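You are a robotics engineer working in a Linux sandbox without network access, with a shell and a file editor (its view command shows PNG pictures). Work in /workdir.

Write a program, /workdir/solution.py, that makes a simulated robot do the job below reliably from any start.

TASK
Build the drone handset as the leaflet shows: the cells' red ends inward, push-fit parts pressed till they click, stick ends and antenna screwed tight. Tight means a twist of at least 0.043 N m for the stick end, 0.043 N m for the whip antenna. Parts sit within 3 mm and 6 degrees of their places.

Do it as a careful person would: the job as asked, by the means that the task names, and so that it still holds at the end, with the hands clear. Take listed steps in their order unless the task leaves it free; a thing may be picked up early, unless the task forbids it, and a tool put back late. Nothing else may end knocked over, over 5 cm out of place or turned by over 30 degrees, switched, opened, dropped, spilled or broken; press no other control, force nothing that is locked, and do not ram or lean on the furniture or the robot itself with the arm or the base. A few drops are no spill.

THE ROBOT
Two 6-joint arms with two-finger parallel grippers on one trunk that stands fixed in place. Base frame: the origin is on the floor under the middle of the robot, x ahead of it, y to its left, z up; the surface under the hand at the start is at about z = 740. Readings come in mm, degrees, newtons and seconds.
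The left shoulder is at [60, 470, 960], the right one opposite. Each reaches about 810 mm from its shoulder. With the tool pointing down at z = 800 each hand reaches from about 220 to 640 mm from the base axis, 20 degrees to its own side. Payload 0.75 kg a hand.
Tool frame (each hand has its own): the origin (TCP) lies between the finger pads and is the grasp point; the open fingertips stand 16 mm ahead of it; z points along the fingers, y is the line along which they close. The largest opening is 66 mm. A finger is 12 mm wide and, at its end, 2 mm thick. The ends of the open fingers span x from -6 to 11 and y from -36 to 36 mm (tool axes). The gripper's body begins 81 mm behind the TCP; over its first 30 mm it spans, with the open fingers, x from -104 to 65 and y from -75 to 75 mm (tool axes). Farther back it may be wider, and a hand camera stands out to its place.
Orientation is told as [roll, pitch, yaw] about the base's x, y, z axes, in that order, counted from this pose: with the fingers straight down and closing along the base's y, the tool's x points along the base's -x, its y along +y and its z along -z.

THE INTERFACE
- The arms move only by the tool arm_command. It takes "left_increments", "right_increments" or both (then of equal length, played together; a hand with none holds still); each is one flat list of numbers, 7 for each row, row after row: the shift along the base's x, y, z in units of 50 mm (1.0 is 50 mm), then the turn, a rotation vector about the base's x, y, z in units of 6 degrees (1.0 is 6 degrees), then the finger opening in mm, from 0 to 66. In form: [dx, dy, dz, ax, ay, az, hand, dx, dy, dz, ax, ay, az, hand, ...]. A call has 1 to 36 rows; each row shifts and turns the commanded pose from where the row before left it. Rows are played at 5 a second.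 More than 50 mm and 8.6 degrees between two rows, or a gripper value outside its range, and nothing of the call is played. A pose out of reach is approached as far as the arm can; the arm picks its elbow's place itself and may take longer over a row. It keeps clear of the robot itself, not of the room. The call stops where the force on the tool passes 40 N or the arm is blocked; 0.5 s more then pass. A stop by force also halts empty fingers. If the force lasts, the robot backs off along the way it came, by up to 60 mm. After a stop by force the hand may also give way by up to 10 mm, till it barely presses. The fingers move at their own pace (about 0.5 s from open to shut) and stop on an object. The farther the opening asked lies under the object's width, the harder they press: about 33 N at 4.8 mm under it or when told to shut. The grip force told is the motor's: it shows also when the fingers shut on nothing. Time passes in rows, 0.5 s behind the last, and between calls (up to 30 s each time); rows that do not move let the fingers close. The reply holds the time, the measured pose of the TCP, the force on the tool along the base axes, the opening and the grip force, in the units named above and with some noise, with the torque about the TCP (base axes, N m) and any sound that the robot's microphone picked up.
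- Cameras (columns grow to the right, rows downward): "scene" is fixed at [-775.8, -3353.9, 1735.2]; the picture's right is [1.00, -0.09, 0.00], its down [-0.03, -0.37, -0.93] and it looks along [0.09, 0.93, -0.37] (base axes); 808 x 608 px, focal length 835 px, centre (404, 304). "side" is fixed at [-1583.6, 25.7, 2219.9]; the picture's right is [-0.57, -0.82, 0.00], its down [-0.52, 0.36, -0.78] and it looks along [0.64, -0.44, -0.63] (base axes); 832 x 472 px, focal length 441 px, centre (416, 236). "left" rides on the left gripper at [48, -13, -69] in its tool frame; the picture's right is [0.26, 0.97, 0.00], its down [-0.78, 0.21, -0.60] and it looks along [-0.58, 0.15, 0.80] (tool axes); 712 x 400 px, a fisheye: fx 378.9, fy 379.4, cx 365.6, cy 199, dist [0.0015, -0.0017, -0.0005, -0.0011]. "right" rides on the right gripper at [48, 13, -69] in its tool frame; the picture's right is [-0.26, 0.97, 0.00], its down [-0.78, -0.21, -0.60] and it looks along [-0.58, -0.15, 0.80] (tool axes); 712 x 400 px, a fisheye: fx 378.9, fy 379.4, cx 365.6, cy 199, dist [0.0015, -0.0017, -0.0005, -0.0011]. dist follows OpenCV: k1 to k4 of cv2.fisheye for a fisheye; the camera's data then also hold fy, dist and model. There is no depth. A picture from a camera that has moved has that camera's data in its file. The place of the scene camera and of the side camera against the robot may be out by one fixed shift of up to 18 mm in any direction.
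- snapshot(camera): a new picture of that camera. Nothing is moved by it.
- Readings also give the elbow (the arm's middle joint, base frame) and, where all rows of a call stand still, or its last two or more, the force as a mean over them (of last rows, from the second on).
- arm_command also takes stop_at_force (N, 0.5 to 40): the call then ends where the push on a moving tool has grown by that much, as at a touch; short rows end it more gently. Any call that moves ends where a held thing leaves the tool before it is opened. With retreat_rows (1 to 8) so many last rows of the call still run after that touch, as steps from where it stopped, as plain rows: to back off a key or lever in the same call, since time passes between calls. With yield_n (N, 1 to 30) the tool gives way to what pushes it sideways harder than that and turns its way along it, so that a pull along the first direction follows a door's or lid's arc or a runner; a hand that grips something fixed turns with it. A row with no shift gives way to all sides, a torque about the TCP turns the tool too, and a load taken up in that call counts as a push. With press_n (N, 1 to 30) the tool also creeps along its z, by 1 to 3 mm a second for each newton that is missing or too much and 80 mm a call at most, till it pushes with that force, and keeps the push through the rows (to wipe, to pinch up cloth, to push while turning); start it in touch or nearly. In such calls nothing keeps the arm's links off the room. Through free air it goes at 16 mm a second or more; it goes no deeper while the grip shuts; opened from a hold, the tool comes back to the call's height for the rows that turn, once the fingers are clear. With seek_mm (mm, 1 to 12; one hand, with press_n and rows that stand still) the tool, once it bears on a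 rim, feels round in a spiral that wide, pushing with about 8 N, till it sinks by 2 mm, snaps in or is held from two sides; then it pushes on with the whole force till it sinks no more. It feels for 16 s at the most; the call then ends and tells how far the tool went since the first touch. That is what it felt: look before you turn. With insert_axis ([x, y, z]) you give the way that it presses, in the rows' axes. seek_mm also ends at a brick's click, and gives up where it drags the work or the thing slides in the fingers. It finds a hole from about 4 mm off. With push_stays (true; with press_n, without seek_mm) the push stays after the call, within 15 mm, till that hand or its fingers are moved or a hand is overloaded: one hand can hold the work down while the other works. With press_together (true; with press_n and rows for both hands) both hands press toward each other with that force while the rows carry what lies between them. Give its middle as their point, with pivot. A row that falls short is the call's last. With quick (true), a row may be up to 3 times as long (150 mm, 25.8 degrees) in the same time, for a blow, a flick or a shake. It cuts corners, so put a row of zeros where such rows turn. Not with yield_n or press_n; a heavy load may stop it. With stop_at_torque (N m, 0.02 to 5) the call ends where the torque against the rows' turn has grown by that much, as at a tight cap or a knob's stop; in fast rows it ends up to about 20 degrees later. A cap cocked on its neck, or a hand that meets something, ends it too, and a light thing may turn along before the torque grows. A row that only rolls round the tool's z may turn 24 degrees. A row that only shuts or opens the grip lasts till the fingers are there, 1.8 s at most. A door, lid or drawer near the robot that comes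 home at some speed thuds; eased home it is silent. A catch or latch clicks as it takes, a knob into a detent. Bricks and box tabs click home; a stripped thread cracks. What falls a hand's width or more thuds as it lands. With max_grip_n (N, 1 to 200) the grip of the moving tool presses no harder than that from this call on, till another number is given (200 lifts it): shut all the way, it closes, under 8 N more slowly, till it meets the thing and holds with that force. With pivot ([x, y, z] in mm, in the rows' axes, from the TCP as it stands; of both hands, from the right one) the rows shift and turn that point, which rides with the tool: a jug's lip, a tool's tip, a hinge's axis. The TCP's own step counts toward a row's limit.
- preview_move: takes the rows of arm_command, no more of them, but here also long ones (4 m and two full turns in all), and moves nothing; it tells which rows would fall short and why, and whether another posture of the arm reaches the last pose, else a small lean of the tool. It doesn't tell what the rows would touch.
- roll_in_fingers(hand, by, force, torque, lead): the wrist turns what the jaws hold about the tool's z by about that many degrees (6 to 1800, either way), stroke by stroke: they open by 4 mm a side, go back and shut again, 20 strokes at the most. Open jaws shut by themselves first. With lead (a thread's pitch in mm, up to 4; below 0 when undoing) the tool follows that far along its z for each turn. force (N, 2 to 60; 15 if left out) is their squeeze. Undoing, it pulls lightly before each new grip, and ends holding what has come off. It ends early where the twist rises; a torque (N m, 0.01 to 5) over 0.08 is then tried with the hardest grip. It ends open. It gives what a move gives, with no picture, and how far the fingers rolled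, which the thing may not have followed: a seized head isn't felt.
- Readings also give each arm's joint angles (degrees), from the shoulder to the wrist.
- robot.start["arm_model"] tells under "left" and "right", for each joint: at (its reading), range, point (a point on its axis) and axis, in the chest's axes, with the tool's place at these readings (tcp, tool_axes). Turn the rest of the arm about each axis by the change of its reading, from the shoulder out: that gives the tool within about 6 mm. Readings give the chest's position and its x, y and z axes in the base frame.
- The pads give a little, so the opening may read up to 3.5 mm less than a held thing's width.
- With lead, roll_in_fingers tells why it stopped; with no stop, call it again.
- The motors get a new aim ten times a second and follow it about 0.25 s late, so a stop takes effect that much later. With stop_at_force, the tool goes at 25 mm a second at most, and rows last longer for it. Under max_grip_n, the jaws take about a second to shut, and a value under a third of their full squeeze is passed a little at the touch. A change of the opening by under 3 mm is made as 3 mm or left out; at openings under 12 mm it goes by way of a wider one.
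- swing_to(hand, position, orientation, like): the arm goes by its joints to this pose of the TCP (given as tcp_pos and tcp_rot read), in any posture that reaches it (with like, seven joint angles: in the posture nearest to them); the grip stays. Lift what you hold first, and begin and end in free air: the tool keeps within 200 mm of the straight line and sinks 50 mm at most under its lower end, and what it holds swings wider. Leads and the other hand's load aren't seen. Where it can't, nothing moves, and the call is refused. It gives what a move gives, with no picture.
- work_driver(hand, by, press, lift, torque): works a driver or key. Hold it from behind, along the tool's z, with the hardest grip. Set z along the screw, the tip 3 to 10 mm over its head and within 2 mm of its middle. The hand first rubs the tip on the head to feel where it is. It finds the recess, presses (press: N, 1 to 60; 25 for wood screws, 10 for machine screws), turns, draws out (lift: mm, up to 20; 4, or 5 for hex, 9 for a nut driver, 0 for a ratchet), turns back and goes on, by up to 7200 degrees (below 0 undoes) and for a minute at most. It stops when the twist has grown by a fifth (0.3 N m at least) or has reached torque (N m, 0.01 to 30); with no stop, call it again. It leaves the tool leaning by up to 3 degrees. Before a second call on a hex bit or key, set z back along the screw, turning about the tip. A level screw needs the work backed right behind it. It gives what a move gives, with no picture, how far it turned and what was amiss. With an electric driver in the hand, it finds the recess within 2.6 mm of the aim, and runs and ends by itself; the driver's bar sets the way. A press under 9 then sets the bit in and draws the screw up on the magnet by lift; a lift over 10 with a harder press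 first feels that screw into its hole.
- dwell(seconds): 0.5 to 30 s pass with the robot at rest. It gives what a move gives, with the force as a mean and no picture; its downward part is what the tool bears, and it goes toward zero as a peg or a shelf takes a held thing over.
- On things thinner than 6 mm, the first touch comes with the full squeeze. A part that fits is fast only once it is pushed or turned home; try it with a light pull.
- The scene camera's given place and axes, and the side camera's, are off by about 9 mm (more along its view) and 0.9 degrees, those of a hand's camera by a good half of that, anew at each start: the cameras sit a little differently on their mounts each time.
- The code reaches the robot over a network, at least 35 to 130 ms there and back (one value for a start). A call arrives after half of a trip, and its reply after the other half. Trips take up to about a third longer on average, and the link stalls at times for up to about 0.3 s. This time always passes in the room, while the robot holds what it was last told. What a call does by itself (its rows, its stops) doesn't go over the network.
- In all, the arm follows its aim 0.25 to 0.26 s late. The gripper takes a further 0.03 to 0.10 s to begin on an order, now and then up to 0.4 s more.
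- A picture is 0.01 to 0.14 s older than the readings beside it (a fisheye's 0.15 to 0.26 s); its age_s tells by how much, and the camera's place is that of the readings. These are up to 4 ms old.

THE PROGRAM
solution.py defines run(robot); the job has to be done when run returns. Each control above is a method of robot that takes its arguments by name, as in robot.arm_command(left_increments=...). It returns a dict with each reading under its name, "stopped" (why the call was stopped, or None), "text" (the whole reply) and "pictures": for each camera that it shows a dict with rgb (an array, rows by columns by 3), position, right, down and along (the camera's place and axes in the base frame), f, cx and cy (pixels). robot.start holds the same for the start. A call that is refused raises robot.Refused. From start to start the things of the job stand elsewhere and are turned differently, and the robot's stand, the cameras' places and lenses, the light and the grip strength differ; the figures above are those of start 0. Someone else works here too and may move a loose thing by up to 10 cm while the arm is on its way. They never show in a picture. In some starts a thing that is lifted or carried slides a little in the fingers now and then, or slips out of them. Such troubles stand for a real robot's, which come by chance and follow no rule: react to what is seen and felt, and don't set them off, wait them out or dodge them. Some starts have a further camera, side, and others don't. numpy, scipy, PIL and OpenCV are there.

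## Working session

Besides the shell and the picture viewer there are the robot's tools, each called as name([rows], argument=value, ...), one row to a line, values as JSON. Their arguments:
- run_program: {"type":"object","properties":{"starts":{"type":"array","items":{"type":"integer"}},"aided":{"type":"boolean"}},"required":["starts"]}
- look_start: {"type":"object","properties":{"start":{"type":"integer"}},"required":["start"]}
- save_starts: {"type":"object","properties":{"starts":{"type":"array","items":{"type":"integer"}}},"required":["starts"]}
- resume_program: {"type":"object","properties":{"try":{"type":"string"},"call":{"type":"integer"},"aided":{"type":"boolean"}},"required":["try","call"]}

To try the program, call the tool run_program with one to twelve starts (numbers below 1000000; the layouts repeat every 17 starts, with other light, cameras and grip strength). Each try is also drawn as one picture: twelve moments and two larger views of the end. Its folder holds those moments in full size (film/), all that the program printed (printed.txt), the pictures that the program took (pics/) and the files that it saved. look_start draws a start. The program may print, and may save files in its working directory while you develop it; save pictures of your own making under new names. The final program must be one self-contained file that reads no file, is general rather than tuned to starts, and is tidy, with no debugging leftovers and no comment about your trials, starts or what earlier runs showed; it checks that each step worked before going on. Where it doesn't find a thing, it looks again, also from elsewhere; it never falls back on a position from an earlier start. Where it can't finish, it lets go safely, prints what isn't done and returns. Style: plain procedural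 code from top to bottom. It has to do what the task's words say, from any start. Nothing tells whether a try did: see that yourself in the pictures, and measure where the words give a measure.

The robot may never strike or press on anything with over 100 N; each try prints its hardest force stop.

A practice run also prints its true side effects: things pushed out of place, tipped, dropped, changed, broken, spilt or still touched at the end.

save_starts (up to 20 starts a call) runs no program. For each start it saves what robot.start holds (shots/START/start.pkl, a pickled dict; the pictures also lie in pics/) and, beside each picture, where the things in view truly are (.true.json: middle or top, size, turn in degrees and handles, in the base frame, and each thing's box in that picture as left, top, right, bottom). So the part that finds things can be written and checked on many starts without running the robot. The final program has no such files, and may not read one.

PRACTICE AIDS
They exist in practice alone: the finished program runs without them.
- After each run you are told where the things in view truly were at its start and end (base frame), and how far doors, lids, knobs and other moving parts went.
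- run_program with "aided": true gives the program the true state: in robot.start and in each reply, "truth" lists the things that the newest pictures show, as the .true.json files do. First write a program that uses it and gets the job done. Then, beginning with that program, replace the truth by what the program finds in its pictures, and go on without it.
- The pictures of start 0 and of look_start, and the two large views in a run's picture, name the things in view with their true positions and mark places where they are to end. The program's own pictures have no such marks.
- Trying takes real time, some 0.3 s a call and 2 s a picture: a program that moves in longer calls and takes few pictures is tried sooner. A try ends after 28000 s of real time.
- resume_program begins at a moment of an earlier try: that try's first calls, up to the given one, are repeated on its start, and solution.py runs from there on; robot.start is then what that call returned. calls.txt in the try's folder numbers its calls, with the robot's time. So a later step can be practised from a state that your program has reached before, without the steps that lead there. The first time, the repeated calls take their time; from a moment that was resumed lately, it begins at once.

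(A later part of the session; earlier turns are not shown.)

View /workdir/v/005_left.png

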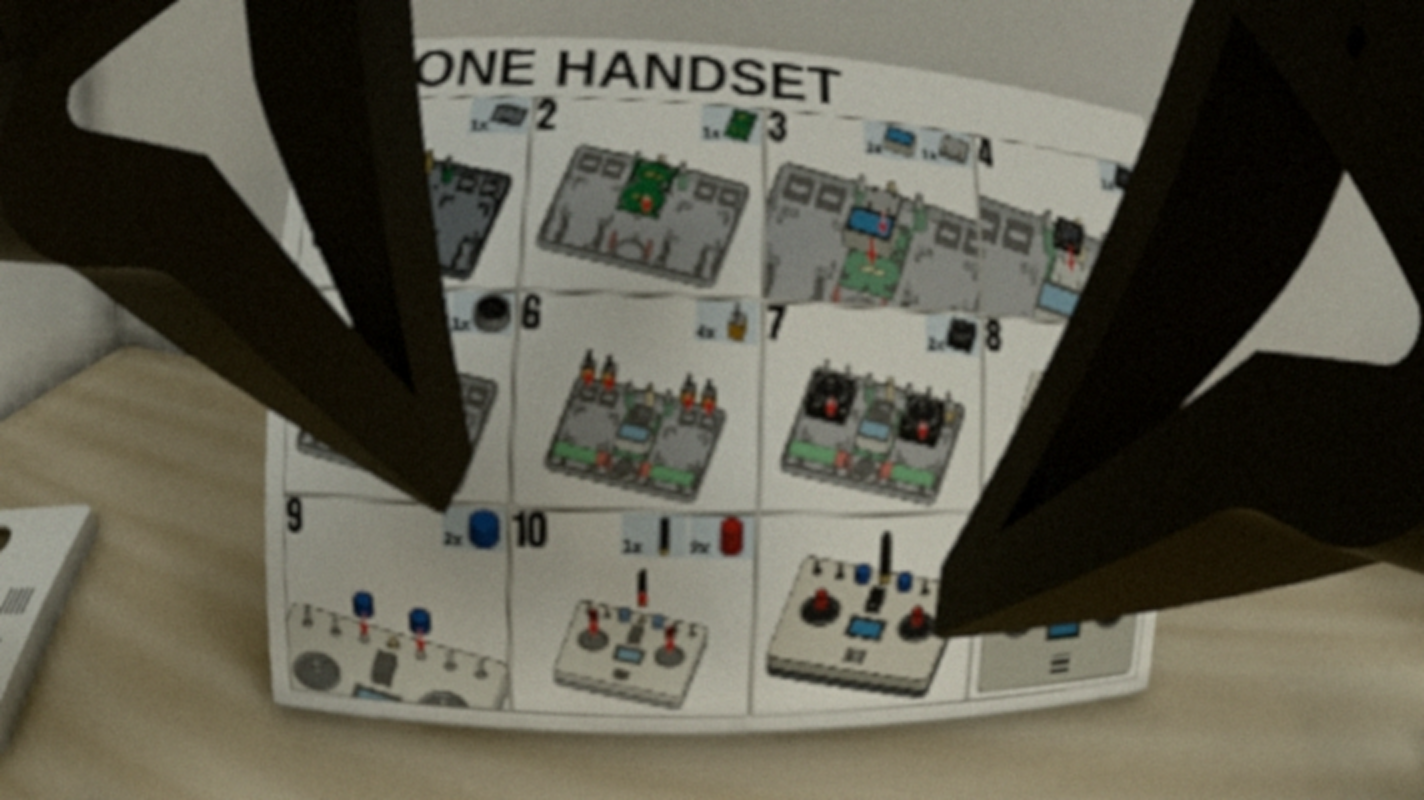

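View /workdir/v/009_left.png

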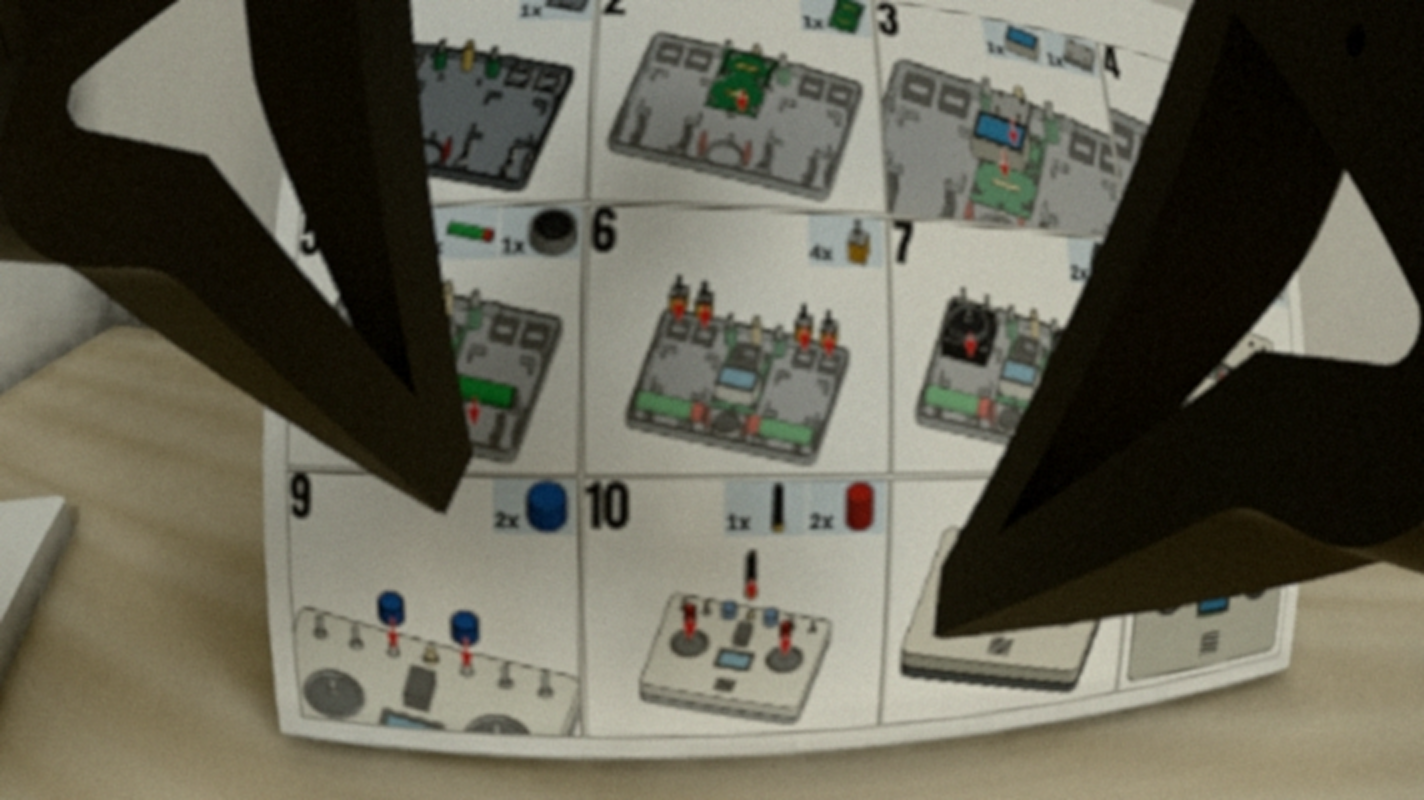

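View /workdir/v/014_left.png

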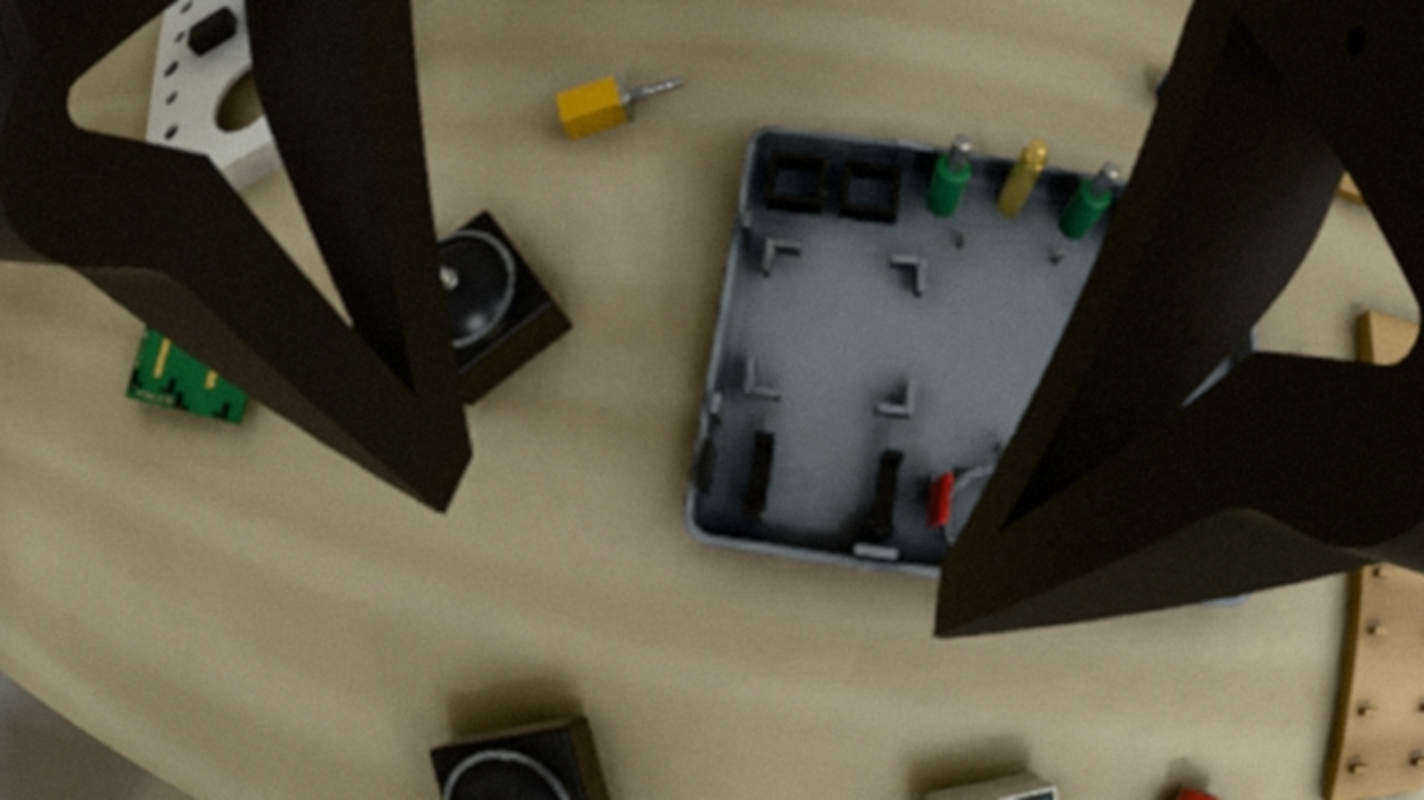

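```bash
cd /workdir; python3 - <<'EOF'
import json,glob
for s in range(17):
    T={}
    for f in sorted(glob.glob(f'shots/{s}/pics/*.true.json')):
        for t in json.load(open(f))['things']:
            T[(t['name'],tuple(t['centre']))]=t
    print('--',s,len(T),len(glob.glob(f'shots/{s}/pics/*.png')))
    print('; '.join(f"{k[0].split()[-1]} {int(k[1][0])},{int(k[1][1])},{int(k[1][2])} y{int(t['yaw'])}"+(f" t{t['tilt']}" if t['tilt'] else '') for k,t in sorted(T.items())))
EOF
python3 - <<'EOF'
import cv2,numpy as np
for j,ss in enumerate([range(0,6),range(6,12),range(12,17)]):
    rows=[np.hstack([cv2.imread(f'/workdir/shots/{s}/pics/000_{c}.png')[::-1,::-1] for c in ('left','right')]) for s in ss]
    cv2.imwrite(f'/workdir/v/all{j}a.png',np.vstack(rows[:3]));cv2.imwrite(f'/workdir/v/all{j}b.png',np.vstack(rows[3:]))
EOF
```

```text
-- 0 16 4
fan 309,-163,744 y69; display 315,105,750 y-74; board 421,426,746 y0; module 348,-215,747 y148; cell 297,37,749 y-15; cell 418,-312,749 y-152; speaker 618,-272,745 y94; end 469,-6,746 y66 t90; end 531,-123,746 y154 t90; gimbal 301,244,763 y25; gimbal 453,294,763 y137; switch 369,-132,747 y-133 t90; switch 426,-168,747 y70 t90; switch 545,263,747 y115 t90; knob 276,-219,747 y-139; knob 587,44,747 y-115
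-- 1 16 4
fan 405,-241,744 y-25; display 466,-227,750 y55; board 374,482,746 y-11; module 364,47,747 y93; cell 380,150,749 y60; cell 409,-235,757 y-108; speaker 691,-284,745 y-31; end 470,-329,746 y-44 t90; end 730,-230,746 y10 t90; gimbal 389,286,763 y-8; gimbal 480,434,763 y31; switch 425,-69,747 y103 t90; switch 642,55,747 y-148 t90; switch 652,-38,747 y-156 t90; knob 570,-338,747 y-154; knob 682,-120,747 y-171
-- 2 16 4
fan 330,-189,744 y-83; display 707,-261,750 y-75; board 467,473,746 y71; module 476,-269,747 y-142; cell 349,146,749 y-35; cell 383,69,749 y57; speaker 476,-357,745 y165; end 403,128,746 y148 t90; end 579,-229,746 y-14 t90; gimbal 346,317,763 y-111; gimbal 356,218,763 y19; switch 326,-87,747 y-116 t90; switch 335,-177,756 y97 t68; switch 407,-150,747 y-35 t90; knob 415,-293,747 y-52; knob 465,-80,747 y51
-- 3 16 4
fan 434,-203,744 y-134; display 269,-131,750 y-78; board 524,270,746 y-48; module 561,141,747 y-80; cell 380,-222,749 y117; cell 633,156,749 y107; speaker 349,49,745 y-91; end 360,16,746 y83 t90; end 594,-33,746 y147 t90; gimbal 329,276,763 y9; gimbal 425,231,763 y-72; switch 564,86,747 y44 t90; switch 591,33,747 y167 t90; switch 680,-276,747 y-87 t90; knob 346,-300,747 y57; knob 455,-312,747 y-44
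-- 4 16 4
fan 334,-275,744 y-140; display 422,-374,750 y82; board 309,141,746 y-148; module 338,-330,747 y-172; cell 281,-244,749 y95; cell 401,-232,749 y-39; speaker 282,-304,745 y-131; end 348,-201,746 y75 t90; end 604,-30,746 y-166 t90; gimbal 335,303,763 y-79; gimbal 622,26,763 y6; switch 270,-151,747 y-35 t90; switch 600,-358,747 y-154 t90; switch 716,-183,747 y-152 t90; knob 510,-346,747 y-69; knob 663,-138,747 y139
-- 5 16 4
fan 426,-275,744 y-91; display 489,-300,750 y-114; board 590,298,746 y-3; module 393,-2,747 y92; cell 599,76,749 y87; cell 629,-75,749 y-95; speaker 407,-189,745 y-96; end 261,-212,746 y-167 t90; end 573,11,746 y35 t90; gimbal 327,201,763 y-180; gimbal 398,409,763 y-99; switch 327,71,747 y151 t90; switch 336,26,747 y-178 t90; switch 556,-288,747 y97 t90; knob 281,-27,747 y-73; knob 316,-197,747 y-172
-- 6 16 4
fan 393,-184,744 y168; display 312,184,750 y157; board 351,414,746 y-87; module 322,92,747 y-177; cell 358,289,749 y16; cell 361,-113,749 y86; speaker 305,-151,745 y76; end 281,-25,746 y-132 t90; end 512,-56,746 y167 t90; gimbal 350,533,763 y68; gimbal 454,486,763 y93; switch 280,-96,747 y75 t90; switch 343,19,749 y89 t108; switch 640,-254,747 y108 t90; knob 282,41,747 y100; knob 707,-204,747 y163
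-- 7 16 4
fan 363,-24,744 y-95; display 435,-285,750 y35; board 394,436,746 y-144; module 325,-197,747 y167; cell 320,149,749 y-119; cell 403,-203,749 y-37; speaker 273,-37,745 y30; end 622,-61,746 y104 t90; end 655,151,746 y-162 t90; gimbal 317,53,763 y-159; gimbal 346,259,763 y135; switch 316,-290,747 y-22 t90; switch 543,-161,749 y-180 t109; switch 551,-131,749 y137 t85; knob 324,-46,747 y142; knob 745,-260,747 y111
-- 8 16 4
fan 359,-50,744 y0; display 349,-244,750 y13; board 484,489,746 y-10; module 380,56,747 y-141; cell 416,238,749 y122; cell 650,112,749 y28; speaker 404,-274,745 y-100; end 484,-207,746 y154 t90; end 628,-389,746 y21 t90; gimbal 321,418,763 y-80; gimbal 434,377,763 y29; switch 539,-366,747 y33 t90; switch 667,-160,747 y-65 t90; switch 684,-322,747 y-113 t90; knob 343,-307,747 y-19; knob 388,-333,747 y-15
-- 9 16 4
fan 446,-65,744 y-75; display 298,188,750 y1; board 539,286,746 y59; module 335,137,747 y57; cell 590,92,749 y-171; cell 599,150,749 y-44; speaker 442,-237,745 y-179; end 376,-193,746 y-142 t90; end 429,-166,746 y112 t90; gimbal 330,53,763 y13; gimbal 376,423,763 y-50; switch 301,-66,747 y-162 t90; switch 363,-141,747 y-54 t90; switch 645,-188,747 y80 t90; knob 300,-184,747 y37; knob 304,-234,747 y48
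-- 10 16 4
fan 640,-46,744 y-30; display 339,-223,750 y-113; board 358,376,746 y175; module 525,-376,747 y17; cell 386,11,749 y-161; cell 390,-52,749 y16; speaker 426,-246,745 y118; end 401,117,746 y105 t90; end 542,212,746 y135 t90; gimbal 355,121,763 y6; gimbal 385,225,763 y-166; switch 334,-162,747 y-137 t90; switch 428,-191,747 y-164 t90; switch 430,-328,747 y159 t90; switch 703,-305,747 y-121 t90; knob 673,-199,747 y-174
-- 11 16 4
fan 636,-283,744 y-66; display 465,-284,750 y-178; board 425,448,746 y-36; module 360,106,747 y5; cell 268,-151,749 y-74; cell 314,117,749 y78; speaker 419,-153,745 y40; end 308,-252,746 y-169 t90; end 635,-40,746 y-19 t90; gimbal 317,563,763 y-130; gimbal 327,334,763 y55; switch 413,-322,747 y-149 t90; switch 416,-228,747 y-17 t90; switch 527,-2,747 y94 t90; knob 404,-277,747 y85; knob 529,-259,747 y-4
-- 12 16 4
fan 406,-213,744 y-98; display 679,-175,750 y179; board 325,574,746 y18; module 293,125,747 y40; cell 560,-329,749 y11; cell 604,9,749 y169; speaker 303,-189,745 y3; end 437,-288,746 y154 t90; end 505,-20,746 y-122 t90; gimbal 495,274,763 y132; gimbal 495,361,763 y-70; switch 308,37,747 y-41 t90; switch 595,217,747 y72 t90; switch 614,137,747 y-155 t90; knob 410,-323,747 y-62; knob 590,-191,755 y30
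-- 13 16 4
fan 523,-187,744 y140; display 344,-88,750 y132; shell 550,496,755 y-93; board 310,429,746 y22; module 364,-182,747 y-85; cell 283,287,749 y-84; cell 367,-27,749 y22; speaker 288,-42,745 y-45; end 299,194,746 y-143 t90; gimbal 343,324,763 y-26; gimbal 433,367,763 y76; switch 564,-189,747 y-52 t90; switch 586,127,747 y-33 t90; knob 340,138,747 y-14; knob 348,267,747 y94; antenna 468,-132,786 y-88
-- 14 16 4
fan 336,-51,744 y87; display 356,-260,750 y-101; board 333,507,746 y125; module 638,70,747 y-160; cell 313,119,749 y-56; cell 676,-279,749 y-88; speaker 320,-171,745 y-177; end 258,-154,746 y-136 t90; end 333,9,746 y75 t90; gimbal 320,308,763 y2; gimbal 400,277,763 y-113; switch 404,-181,747 y2 t90; switch 624,-299,747 y56 t90; switch 624,-57,747 y43 t90; knob 365,-311,747 y53; knob 649,-161,747 y-126
-- 15 16 4
fan 424,-5,744 y93; display 557,-315,750 y163; board 332,393,746 y134; module 303,150,747 y-84; cell 427,-191,749 y-95; cell 590,104,749 y135; speaker 603,-238,745 y42; end 312,-122,746 y114 t90; end 552,14,746 y118 t90; gimbal 284,23,763 y119; gimbal 344,583,763 y177; switch 330,91,747 y-178 t90; switch 363,-164,747 y-110 t90; switch 476,-325,747 y-160 t90; knob 314,-170,747 y-35; knob 687,-173,747 y22
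-- 16 16 4
fan 369,85,744 y-15; display 322,-172,750 y-72; board 358,371,746 y11; module 337,176,747 y49; cell 356,-84,749 y-12; cell 601,164,749 y29; speaker 284,84,745 y-115; end 300,300,746 y47 t90; end 400,-12,750 y-137 t65; gimbal 352,554,763 y-15; gimbal 505,391,763 y23; switch 438,-148,747 y-121 t90; switch 644,-140,747 y-55 t90; switch 644,-82,747 y48 t90; knob 277,-87,747 y-115; knob 372,-134,747 y85
```

View /workdir/v/all0b.png

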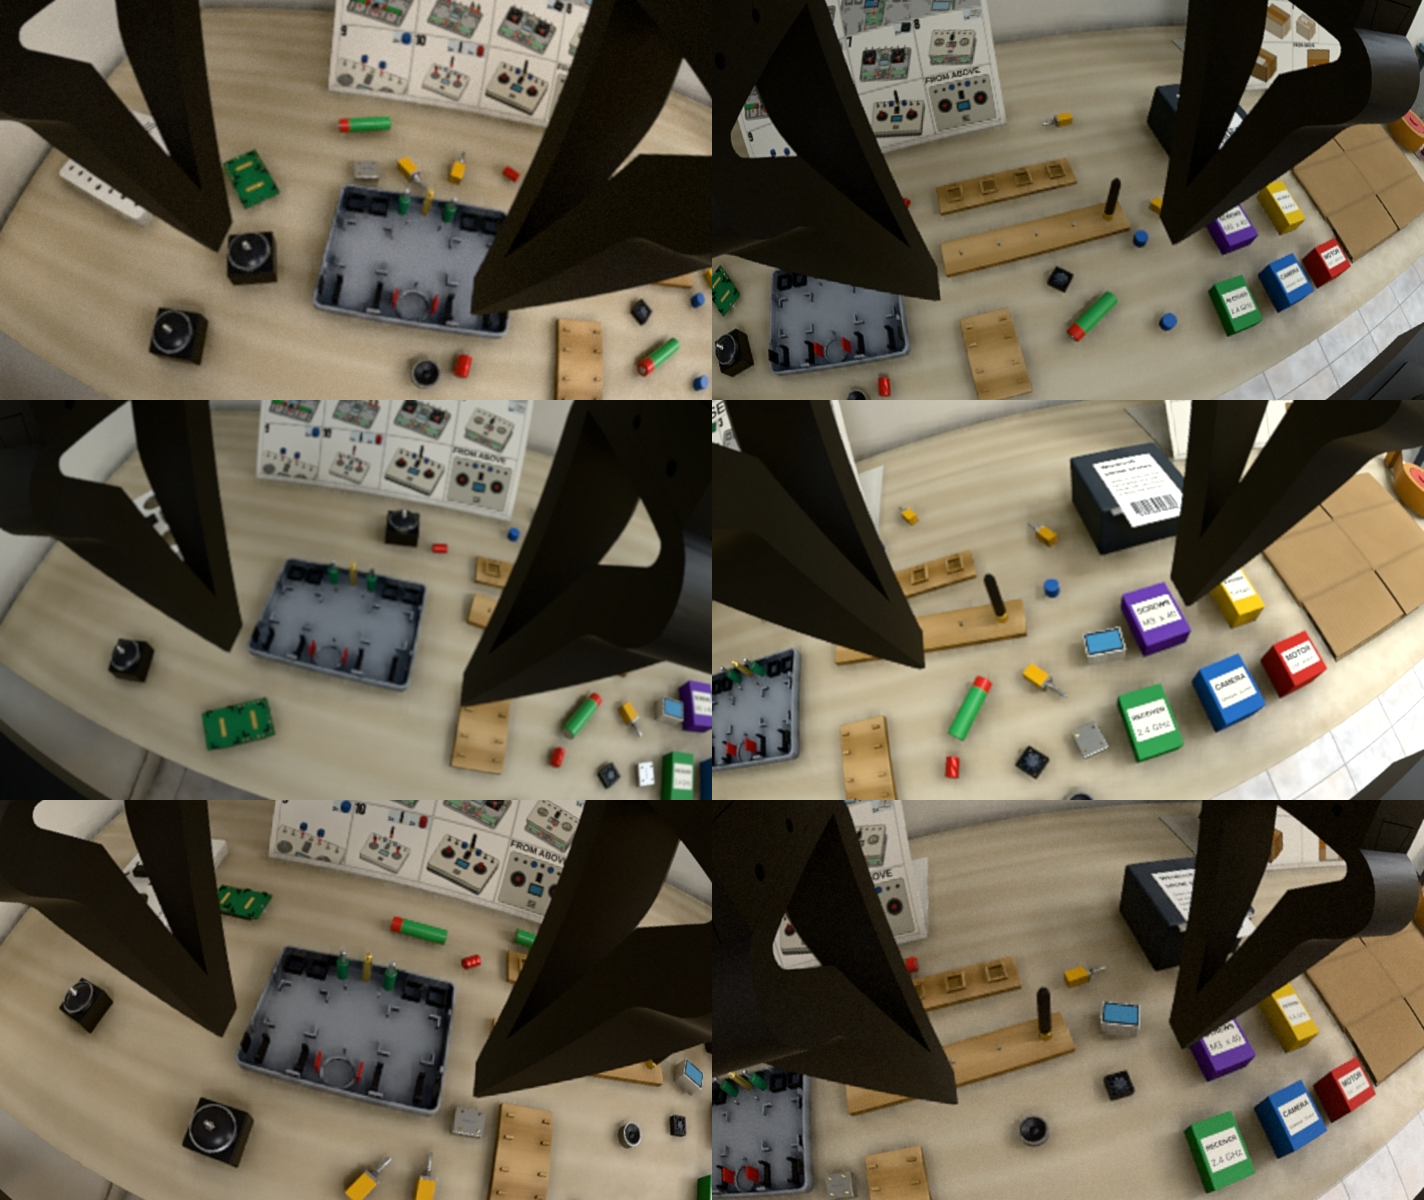

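View /workdir/v/all1a.png

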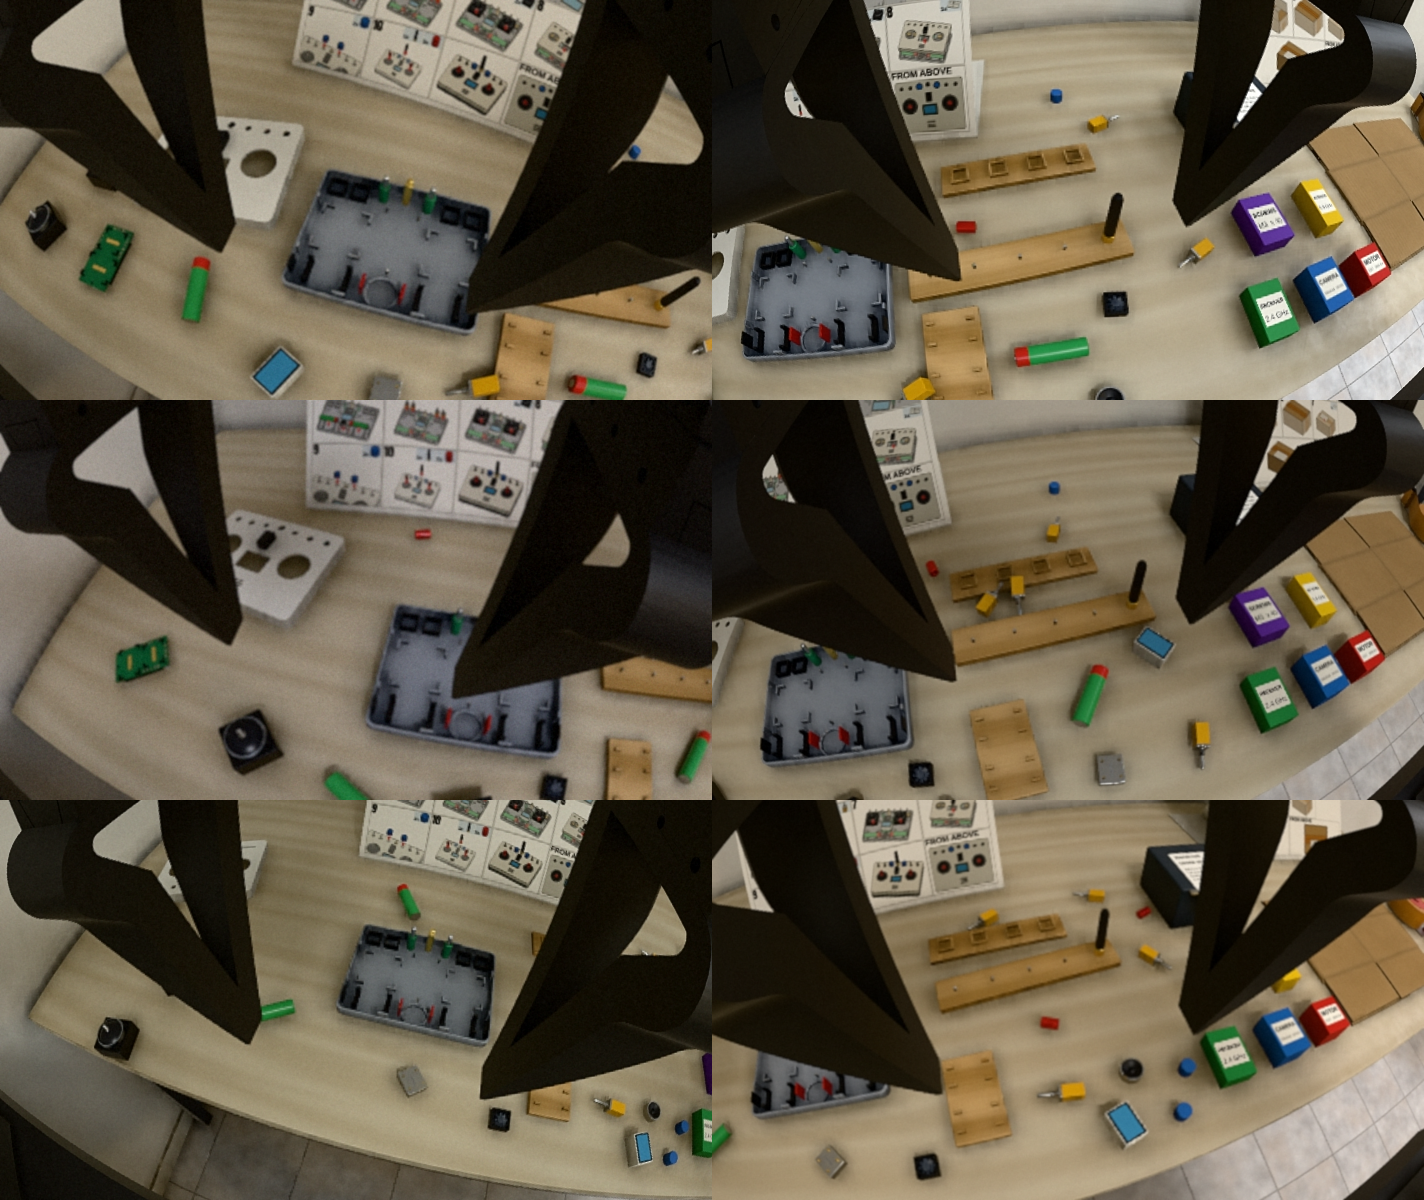

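```bash
cd /workdir; python3 - <<'EOF'
import pickle,numpy as np,json
from scipy.spatial.transform import Rotation as Ro
np.set_printoptions(precision=3,suppress=True,linewidth=200)
R0=np.diag([-1.,1,-1])
def Rof(rpy): return Ro.from_euler('xyz',rpy,degrees=True).as_matrix()@R0
for s in range(17):
    S=pickle.load(open(f'shots/{s}/start.pkl','rb'))
    for h in ('left','right'):
        p=S['pictures'][h];R=Rof(S[h+'_tcp_rot']);t=np.array(S[h+'_tcp_pos'])
        print(s,h[0],t,(R.T@(p['position']-t)).round(1),R.T@p['along'],R.T@p['right'],p['f'],p['cx'],p['cy'],p['dist'],p['rgb'].shape[:2], S['chest position'] if h=='left' else '')
for t in json.load(open('shots/13/pics/000_left.true.json'))['things']:
    if t['name'] in('front shell','whip antenna') or 'shell' in t['name']: print(t)
EOF
cat shots/13/pics/000_right.true.json | tr '{' '\n' | grep -E "shell|anten"
```

```text
0 l [ 330.7  126.1 1020. ] [ 48.7 -12.7 -69.5] [-0.576  0.152  0.803] [ 0.256  0.967 -0.   ] 378.9 365.6 199.0 [ 0.002 -0.002 -0.001 -0.001] (400, 712) [-0.2, 0.1, 959.9]
0 r [ 340.2  -90.5 1024.6] [ 47.3  12.2 -69.6] [-0.577 -0.154  0.802] [-0.256  0.967  0.001] 378.9 365.6 199.0 [ 0.002 -0.002 -0.001 -0.001] (400, 712) 
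1 l [ 282.6   63.5 1071.1] [ 47.  -13.1 -69.7] [-0.578  0.152  0.802] [0.256 0.967 0.001] 378.9 365.6 199.0 [ 0.002 -0.002 -0.001 -0.001] (400, 712) [0.1, -0.2, 960.0]
1 r [ 310.3 -169.6 1061.6] [ 48.   13.2 -69.9] [-0.577 -0.152  0.802] [-0.256  0.967 -0.   ] 378.9 365.6 199.0 [ 0.002 -0.002 -0.001 -0.001] (400, 712) 
2 l [384.8 160.8 969.2] [ 48.2 -11.7 -69.4] [-0.577  0.153  0.802] [0.257 0.966 0.001] 378.9 365.6 199.0 [ 0.002 -0.002 -0.001 -0.001] (400, 712) [-0.0, -0.1, 960.0]
2 r [ 332.  -117.8  999. ] [ 48.   11.8 -70. ] [-0.577 -0.153  0.802] [-0.256  0.967  0.   ] 378.9 365.6 199.0 [ 0.002 -0.002 -0.001 -0.001] (400, 712) 
3 l [ 333.2  117.1 1011. ] [ 47.2 -13.8 -69.6] [-0.576  0.153  0.803] [ 0.255  0.967 -0.001] 378.9 365.6 199.0 [ 0.002 -0.002 -0.001 -0.001] (400, 712) [-0.2, -0.1, 960.0]
3 r [ 320.7 -148.6 1063.4] [ 47.2  13.4 -69.8] [-0.575 -0.154  0.803] [-0.259  0.966  0.   ] 378.9 365.6 199.0 [ 0.002 -0.002 -0.001 -0.001] (400, 712) 
4 l [ 288.6    7.  1047.5] [ 49.  -12.  -69.5] [-0.578  0.153  0.802] [0.257 0.966 0.001] 378.9 365.6 199.0 [ 0.002 -0.002 -0.001 -0.001] (400, 712) [0.0, 0.0, 959.9]
4 r [ 318.6 -317.  1024.7] [ 47.5  11.9 -70. ] [-0.577 -0.152  0.802] [-0.255  0.967 -0.   ] 378.9 365.6 199.0 [ 0.002 -0.002 -0.001 -0.001] (400, 712) 
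5 l [339.3 100.3 987.5] [ 47.7 -13.6 -69.5] [-0.577  0.152  0.802] [0.255 0.967 0.001] 378.9 365.6 199.0 [ 0.002 -0.002 -0.001 -0.001] (400, 712) [0.1, -0.1, 959.9]
5 r [ 365.8 -201.6  986. ] [ 47.2  13.1 -70. ] [-0.577 -0.153  0.802] [-0.256  0.967  0.001] 378.9 365.6 199.0 [ 0.002 -0.002 -0.001 -0.001] (400, 712) 
6 l [ 329.7  126.9 1003.5] [ 47.3 -11.7 -69.6] [-0.576  0.152  0.803] [0.256 0.967 0.001] 378.9 365.6 199.0 [ 0.002 -0.002 -0.001 -0.001] (400, 712) [-0.0, -0.0, 960.2]
6 r [ 334.6 -111.1 1007.1] [ 48.5  12.4 -69.7] [-0.577 -0.153  0.803] [-0.256  0.967 -0.   ] 378.9 365.6 199.0 [ 0.002 -0.002 -0.001 -0.001] (400, 712) 
7 l [ 329.1  128.9 1003.6] [ 48.5 -13.3 -69.4] [-0.576  0.154  0.802] [ 0.257  0.967 -0.001] 378.9 365.6 199.0 [ 0.002 -0.002 -0.001 -0.001] (400, 712) [-0.0, -0.1, 960.0]
7 r [ 319.8 -150.  1026. ] [ 46.7  12.7 -69.5] [-0.577 -0.152  0.802] [-0.256  0.967 -0.001] 378.9 365.6 199.0 [ 0.002 -0.002 -0.001 -0.001] (400, 712) 
8 l [ 276.6   86.6 1048.2] [ 48.8 -13.3 -69.6] [-0.575  0.153  0.804] [ 0.257  0.966 -0.   ] 378.9 365.6 199.0 [ 0.002 -0.002 -0.001 -0.001] (400, 712) [-0.0, -0.1, 960.0]
8 r [ 315.  -159.9 1036.2] [ 47.   12.4 -70. ] [-0.575 -0.152  0.804] [-0.255  0.967  0.001] 378.9 365.6 199.0 [ 0.002 -0.002 -0.001 -0.001] (400, 712) 
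9 l [ 313.6  164.8 1043.6] [ 48.5 -12.9 -69.6] [-0.576  0.153  0.803] [ 0.256  0.967 -0.001] 378.9 365.6 199.0 [ 0.002 -0.002 -0.001 -0.001] (400, 712) [-0.0, 0.0, 960.1]
9 r [ 338.   -99.8 1015.4] [ 47.1  12.5 -70.1] [-0.575 -0.152  0.804] [-0.256  0.967 -0.001] 378.9 365.6 199.0 [ 0.002 -0.002 -0.001 -0.001] (400, 712) 
10 l [344.   79.2 973.8] [ 46.7 -12.3 -69.5] [-0.577  0.153  0.802] [0.256 0.967 0.   ] 378.9 365.6 199.0 [ 0.002 -0.002 -0.001 -0.001] (400, 712) [0.0, -0.1, 960.0]
10 r [ 360.3 -211.6 1036.3] [ 48.4  13.1 -70. ] [-0.578 -0.154  0.801] [-0.256  0.967  0.001] 378.9 365.6 199.0 [ 0.002 -0.002 -0.001 -0.001] (400, 712) 
11 l [375.6 183.4 978. ] [ 48.6 -12.4 -69.2] [-0.577  0.153  0.803] [0.257 0.966 0.001] 378.9 365.6 199.0 [ 0.002 -0.002 -0.001 -0.001] (400, 712) [-0.1, -0.2, 960.0]
11 r [ 332.4 -119.9 1042.6] [ 47.4  12.  -70. ] [-0.577 -0.152  0.803] [-0.255  0.967 -0.   ] 378.9 365.6 199.0 [ 0.002 -0.002 -0.001 -0.001] (400, 712) 
12 l [377.5 178.3 983.7] [ 48.1 -13.5 -69.6] [-0.577  0.153  0.803] [0.256 0.967 0.   ] 378.9 365.6 199.0 [ 0.002 -0.002 -0.001 -0.001] (400, 712) [-0.1, 0.0, 959.9]
12 r [ 358.2 -214.7 1042.8] [ 47.3  12.8 -69.9] [-0.576 -0.152  0.803] [-0.255  0.967  0.001] 378.9 365.6 199.0 [ 0.002 -0.002 -0.001 -0.001] (400, 712) 
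13 l [390.7 434.  994.9] [ 47.1 -12.5 -69.6] [-0.577  0.152  0.802] [0.256 0.967 0.002] 378.9 365.6 199.0 [ 0.002 -0.002 -0.001 -0.001] (400, 712) [0.0, -0.0, 960.0]
13 r [286.2  16.  980.1] [ 48.6  13.  -69.9] [-0.578 -0.155  0.802] [-0.256  0.967  0.001] 378.9 365.6 199.0 [ 0.002 -0.002 -0.001 -0.001] (400, 712) 
14 l [ 316.5  159.1 1036. ] [ 47.  -13.  -69.4] [-0.576  0.152  0.803] [0.256 0.967 0.   ] 378.9 365.6 199.0 [ 0.002 -0.002 -0.001 -0.001] (400, 712) [0.0, -0.0, 959.9]
14 r [ 334.7 -111.1 1005.8] [ 48.3  13.1 -69.9] [-0.577 -0.153  0.803] [-0.256  0.967 -0.   ] 378.9 365.6 199.0 [ 0.002 -0.002 -0.001 -0.001] (400, 712) 
15 l [ 316.   159.8 1071.1] [ 47.8 -11.9 -69.3] [-0.576  0.152  0.804] [0.256 0.967 0.001] 378.9 365.6 199.0 [ 0.002 -0.002 -0.001 -0.001] (400, 712) [0.3, -0.1, 959.9]
15 r [ 375.6 -180.2  970.1] [ 48.7  12.6 -69.8] [-0.576 -0.153  0.803] [-0.256  0.967  0.001] 378.9 365.6 199.0 [ 0.002 -0.002 -0.001 -0.001] (400, 712) 
16 l [436.5 255.1 987.6] [ 47.5 -13.4 -69.7] [-0.577  0.153  0.802] [0.257 0.967 0.001] 378.9 365.6 199.0 [ 0.002 -0.002 -0.001 -0.001] (400, 712) [0.0, 0.1, 960.1]
16 r [ 343.5  -79.2 1027.3] [ 47.6  13.3 -69.5] [-0.578 -0.153  0.801] [-0.255  0.967  0.   ] 378.9 365.6 199.0 [ 0.002 -0.002 -0.001 -0.001] (400, 712) 
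{'name': 'handset front shell', 'centre': [550.0, 496.0, 755.0], 'size': [184.0, 140.0, 31.0], 'yaw': -93.0, 'tilt': 0, 'foot_top_z': [740.0, 771.0], 'box': [276, 94, 480, 242]}
{'name': 'whip antenna', 'centre': [468.0, -132.0, 786.0], 'size': [13.0, 13.0, 72.0], 'yaw': -88.0, 'tilt': 0, 'foot_top_z': [750.0, 822.0]}
"name": "handset front shell", "centre": [550.0, 496.0, 755.0], "size": [184.0, 140.0, 31.0], "yaw": -93.0, "tilt": 0, "foot_top_z": [740.0, 771.0], "box": [705, 121, 788, 174]}, 
"name": "whip antenna", "centre": [468.0, -132.0, 786.0], "size": [13.0, 13.0, 72.0], "yaw": -88.0, "tilt": 0, "foot_top_z": [750.0, 822.0], "box": [265, 245, 292, 303]}]}
```

```bash
cd /workdir; mkdir -p dev; cat > dev/base.py <<'EOF'
import numpy as np, pickle, time, cv2
from scipy.spatial.transform import Rotation as Ro
np.set_printoptions(precision=2,suppress=True,linewidth=200)
R0=np.diag([-1.,1,-1])
def Rof(rpy): return Ro.from_euler('xyz',rpy,degrees=True).as_matrix()@R0
def rpy_of(R): return Ro.from_matrix(R@R0).as_euler('xyz',degrees=True)
def Rx(a): a=np.radians(a);c,s=np.cos(a),np.sin(a);return np.array([[1,0,0],[0,c,-s],[0,s,c]])
def Ry(a): a=np.radians(a);c,s=np.cos(a),np.sin(a);return np.array([[c,0,s],[0,1,0],[-s,0,c]])
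def Rz(a): a=np.radians(a);c,s=np.cos(a),np.sin(a);return np.array([[c,-s,0],[s,c,0],[0,0,1]])
def rv(R): return Ro.from_matrix(R).as_rotvec(degrees=True)
def Rv(w): return Ro.from_rotvec(w,degrees=True).as_matrix()
def T(R=None,p=None):
    M=np.eye(4)
    if R is not None: M[:3,:3]=R
    if p is not None: M[:3,3]=p
    return M
inv=np.linalg.inv
SG={'left':-1,'right':1}
def sh(h): return np.array([60,-470*SG[h],960.])
def qof(r,h):
    q=np.array(r[h+'_joint angles'])[[0,1,3,4,5,6]]
    return q*np.array([SG[h],1,1,SG[h],1,SG[h]])
def fk(h,q):
    R=Rz(q[0])@Ry(q[1]); p=sh(h)+R@[60,0,300]
    R=R@Ry(q[2]); p=p+R@[0,0,300]
    R=R@Rz(q[3])@Ry(q[4])@Rz(q[5])
    return T(R,p+R@[0,0,199.8])
def ik(h,M):
    w=M[:3,3]-199.8*M[:3,2]-sh(h)
    az=np.degrees(np.arctan2(w[1],w[0])); d=np.linalg.norm(w); L=np.hypot(60,300); o=np.degrees(np.arctan2(60,300))
    c=(d*d-L*L-9e4)/(2*L*300)
    if abs(c)>1: return None
    e=np.arccos(c); a=np.degrees(np.arctan2(np.hypot(w[0],w[1]),w[2])-np.arctan2(300*np.sin(e),L+300*np.cos(e)))
    q1=a-o;q2=np.degrees(e)+o
    W=(Rz(az)@Ry(q1+q2)).T@M[:3,:3]
    q4=np.degrees(np.arccos(np.clip(W[2,2],-1,1)));q3=np.degrees(np.arctan2(W[1,2],W[0,2]));q5=np.degrees(np.arctan2(W[2,1],-W[2,0]))
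    return np.array([az,q1,q2,q3,q4,q5])
def ok(q): return q is not None and -100<q[1]<68 and 22<q[2]<170 and abs(q[3])<120 and 10<q[4]<123 and abs(q[5])<170
def read(r,h): return T(Rof(r[h+'_tcp_rot']),r[h+'_tcp_pos'])
def camT(p): return T(np.array([p['right'],p['down'],p['along']]).T,p['position'])
def mount(h):
    s=-SG[h]
    al=np.array([-0.5765,0.1526*s,0.8027]);al/=np.linalg.norm(al)
    ri=np.array([0.256*s,0.9667,0]);ri-=al*(al@ri);ri/=np.linalg.norm(ri)
    return T(np.array([ri,np.cross(al,ri),al]).T,[47.8,-12.7*s,-69.6])
class Rig:
    def __init__(s,robot):
        s.robot=robot;s.r=robot.start;s.log=[];s.g={h:s.r[h+'_finger_gap'] for h in SG};s.n=0
    def pose(s,h): return read(s.r,h)
    def rows(s,h,rows,**kw):
        t=time.time()
        s.r=s.robot.arm_command(**{h+'_increments':[float(x) for r in rows for x in r]},**kw);s.n+=1
        s.log.append(dict(n=s.n,kind='move',h=h,rows=np.array(rows),kw=kw,r={k:v for k,v in s.r.items() if k!='pictures'},dt=time.time()-t))
        return s.r
    def delta(s,h,d,w=(0,0,0),g=None,step=30,hold=1,**kw):
        if g is not None: s.g[h]=g
        d=np.array(d,float);w=np.array(w,float)
        n=int(max(1,np.ceil(np.linalg.norm(d)/step),np.ceil(np.linalg.norm(w)/7)))
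        return s.rows(h,[list(d/n/50)+list(w/n/6)+[s.g[h]]]*n+[[0]*6+[s.g[h]]]*hold,**kw)
    def go(s,h,M,g=None,**kw):
        C=s.pose(h)
        return s.delta(h,M[:3,3]-C[:3,3],rv(M[:3,:3]@C[:3,:3].T),g,**kw)
    def snap(s,h,tag=''):
        t=time.time()
        r=s.robot.snapshot(camera=h);s.n+=1
        s.log.append(dict(n=s.n,kind='snap',h=h,pic=r['pictures'][h],r={k:v for k,v in s.r.items() if k!='pictures'},truth=r.get('truth'),tag=tag,dt=time.time()-t))
        return r['pictures'][h]
    def save(s): pickle.dump(s.log,open('log.pkl','wb'))
def look(h,target,dist,az,el,minz=800):
    # camera looks at target; az: direction of view in plan, el: degrees below horizontal
    al=np.array([np.cos(np.radians(az))*np.cos(np.radians(el)),np.sin(np.radians(az))*np.cos(np.radians(el)),-np.sin(np.radians(el))])
    ri=np.array([-np.sin(np.radians(az)),np.cos(np.radians(az)),0])
    C=T(np.array([ri,np.cross(al,ri),al]).T,np.array(target)-dist*al)
    return C@inv(mount(h))
EOF
python3 - <<'EOF'
import sys;sys.path.insert(0,'/workdir/dev')
from base import *
for s in range(3):
    S=pickle.load(open(f'/workdir/shots/{s}/start.pkl','rb'))
    for h in SG:
        M=fk(h,qof(S,h));print(M[:3,3]-S[h+'_tcp_pos'],rv(M[:3,:3]@Rof(S[h+'_tcp_rot']).T),ik(h,M)-qof(S,h))
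EOF
cat > solution.py <<'EOF'
import sys;sys.path.insert(0,'/workdir/dev')
from base import *
def run(robot):
    g=Rig(robot)
    g.go('right',T(Rof([0,0,0]),[300,-350,1020]))
    h='left'
    c=np.array([460,130,745.])
    views=[]
    for az,el,d,off in [(0,85,260,(0,0)),(0,60,240,(0,0)),(-45,55,240,(0,0)),(-90,55,240,(0,0)),(-135,65,240,(0,0)),(45,65,240,(0,0)),(-180,80,260,(0,0)),
        (0,55,170,(40,50)),(0,55,170,(40,0)),(-20,50,170,(40,-50)),(0,60,170,(-40,50)),(0,60,170,(-40,0)),(0,60,170,(-40,-50)),
        (-90,55,170,(40,50)),(-90,55,170,(40,0)),(-70,50,170,(40,-50)),(-90,55,170,(-40,50)),(-90,55,170,(-40,0)),(-90,55,170,(-40,-50)),
        (-150,65,170,(-40,50)),(-150,70,170,(-40,0)),(-150,70,170,(0,50)),(-45,80,170,(0,50)),(-45,80,170,(0,0)),(-45,80,170,(-40,0))]:
        M=look(h,c+[off[0],off[1],0],d,az,el)
        q=ik(h,M)
        print(az,el,d,off,M[:3,3],q,ok(q))
        if not ok(q): continue
        g.go(h,M);g.go(h,M,hold=2);g.snap(h)
        print('  err',g.pose(h)[:3,3]-M[:3,3],rv(g.pose(h)[:3,:3]@M[:3,:3].T),g.r['stopped'],[round(l['dt'],2) for l in g.log[-3:]])
    g.save()
EOF
```

```text
[ 0.38 -0.58 -0.14] [-0.06  0.04  0.01] [ 0.  0.  0.  0. -0. -0.]
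[ 0.29  0.15 -0.33] [-0.06  0.02 -0.  ] [ 0.  0. -0. -0.  0. -0.]
[-0.15 -0.53 -0.35] [-0.02  0.06 -0.11] [-0. -0.  0. -0.  0.  0.]
[0.01 0.06 0.42] [0.09 0.06 0.  ] [ 0.  0. -0. -0.  0.  0.]
[ 0.28 -0.36  0.38] [-0.01 -0.06  0.01] [ 0.  0. -0. -0.  0.  0.]
[0.1  0.42 0.05] [0.04 0.08 0.08] [ 0.  0. -0. -0.  0.  0.]
```

run_program(starts=[5], aided=true)

```text
start 5: the program ran to its end; ended at 70 s after 73 calls; force stops 0; side effects: none; picture: runs/004_start5/film.png
truly, at the start (base frame, mm): main board middle [590.0, 298.0, 746.0], turned -3.0 degrees; round speaker middle [407.0, -189.0, 745.0], turned -96.0 degrees; round cell middle [629.0, -75.0, 749.0], turned -95.0 degrees; stick gimbal middle [398.0, 409.0, 763.0], turned -99.0 degrees; round cell middle [599.0, 76.0, 749.0], turned 87.0 degrees; stick gimbal middle [327.0, 201.0, 763.0], turned -180.0 degrees; radio module middle [393.0, -2.0, 747.0], turned 92.0 degrees; cooling fan middle [426.0, -275.0, 744.0], turned -91.0 degrees; display middle [489.0, -300.0, 750.0], turned -114.0 degrees; stick end middle [261.0, -212.0, 746.0], turned -167.0 degrees; trim knob middle [281.0, -27.0, 747.0], turned -73.0 degrees; stick end middle [573.0, 11.0, 746.0], turned 35.0 degrees; trim knob middle [316.0, -197.0, 747.0], turned -172.0 degrees; toggle switch middle [336.0, 26.0, 747.0], turned -178.0 degrees; toggle switch middle [556.0, -288.0, 747.0], turned 97.0 degrees; toggle switch middle [327.0, 71.0, 747.0], turned 151.0 degrees
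truly, at the end (base frame, mm): main board middle [590.0, 298.0, 746.0], turned -3.0 degrees; round speaker middle [407.0, -189.0, 745.0], turned -96.0 degrees; round cell middle [629.0, -75.0, 749.0], turned -95.0 degrees; stick gimbal middle [398.0, 409.0, 763.0], turned -99.0 degrees; round cell middle [599.0, 76.0, 749.0], turned 87.0 degrees; stick gimbal middle [327.0, 201.0, 763.0], turned -180.0 degrees; radio module middle [393.0, -2.0, 747.0], turned 92.0 degrees; cooling fan middle [426.0, -275.0, 744.0], turned -91.0 degrees; display middle [489.0, -300.0, 750.0], turned -114.0 degrees; stick end middle [261.0, -212.0, 746.0], turned -167.0 degrees; trim knob middle [281.0, -27.0, 747.0], turned -73.0 degrees; stick end middle [573.0, 11.0, 746.0], turned 35.0 degrees; trim knob middle [316.0, -197.0, 747.0], turned -172.0 degrees; toggle switch middle [336.0, 26.0, 747.0], turned -178.0 degrees; toggle switch middle [556.0, -288.0, 747.0], turned 97.0 degrees; toggle switch middle [327.0, 71.0, 747.0], turned 151.0 degrees
err [32.11 35.68 87.63] [-42.31   8.85 160.71] None [0.82, 0.65, 1.38]
0 60 170 (-40, 50) [376.12 180.05 817.39] [-40.53  29.97  95.49  -4.97  59.67 -23.  ] True
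  err [100.78 -46.05  78.01] [-27.15  -2.82 143.82] None [0.69, 0.65, 1.55]
0 60 170 (-40, 0) [376.12 130.05 817.39] [-45.07  35.4   85.47  -5.2   63.9  -27.76] True
  err [97.78  2.75 76.31] [-27.66  -3.62 142.57] None [0.77, 0.69, 1.45]
0 60 170 (-40, -50) [376.12  80.05 817.39] [-48.99  41.93  73.16  -5.32  69.34 -32.09] True
  err [94.38 52.15 74.21] [-28.12  -4.06 141.11] None [0.77, 0.62, 1.34]
-90 55 170 (40, 50) [500.05 230.02 813.29] [-29.17  39.8   77.82   1.58  63.17  74.94] True
  err [ 3.35 -0.42  3.11] [-0.38 -0.43  0.72] None [2.61, 1.35, 1.26]
-90 55 170 (40, 0) [500.05 180.02 813.29] [-33.89  44.83  68.22   1.44  67.85  70.38] True
  err [ 0.25  2.28 -3.89] [0.21 0.24 0.14] None [0.85, 0.75, 1.32]
-70 50 170 (40, -50) [480.96 132.44 808.67] [-38.06  45.14  68.63  -2.    63.36  47.62] True
  err [ 2.34 -4.44  1.43] [-0.65 -0.79  0.4 ] None [0.8, 1.18, 1.24]
-90 55 170 (-40, 50) [420.05 230.02 813.29] [-34.3   28.72  98.45   1.65  53.75  69.54] True
  err [-2.45  1.08 -1.79] [ 0.39  0.51 -0.45] None [1.21, 0.71, 1.31]
-90 55 170 (-40, 0) [420.05 180.02 813.29] [-39.39  33.35  89.93   1.47  57.75  64.65] True
  err [0.45 0.58 1.31] [-0.06  0.01  0.34] None [0.78, 1.04, 1.24]
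-90 55 170 (-40, -50) [420.05 130.02 813.29] [-43.83  38.92  79.48   1.31  62.72  60.39] True
  err [-0.35 -1.62 -0.59] [ 0.14 -0.05 -0.26] None [0.77, 0.69, 1.37]
-150 65 170 (-40, 50) [452.42 198.66 820.94] [-39.18  32.24  91.14  13.58  53.22 117.82] True
  err [-0.22 -0.06  0.66] [-0.09  0.31 -0.68] None [1.56, 1.27, 1.24]
-150 70 170 (-40, 0) [446.56 145.28 823.91] [-46.34  36.82  82.93  19.18  57.72 108.54] True
  err [ 2.74  2.02 -0.61] [ 0.13 -0.34  0.36] None [0.75, 0.7, 1.37]
-150 70 170 (0, 50) [486.56 195.28 823.91] [-38.81  36.07  84.32  18.99  54.97 115.68] True
  err [-1.86  0.32 -6.41] [ 0.37  0.65 -0.41] None [0.89, 1.12, 1.23]
-45 80 170 (0, 50) [448.38 191.68 828.04] [-37.1   53.86  51.96   3.59 100.55  22.56] True
  err [ -1.78   1.42 -10.64] [0.75 0.81 0.17] None [2.4, 1.22, 1.18]
-45 80 170 (0, 0) [448.38 141.68 828.04] [-40.93  66.01  27.9    1.98 112.63  19.23] True
  err [ 0.22  3.42 -0.24] [0.21 0.32 0.48] None [0.71, 0.69, 1.34]
-45 80 170 (-40, 0) [408.38 141.68 828.04] [-43.57  54.39  50.93   0.66 101.28  16.24] True
  err [-2.98 -0.38 -1.34] [ 0.53  0.59 -0.27] None [0.71, 0.7, 1.49]
```

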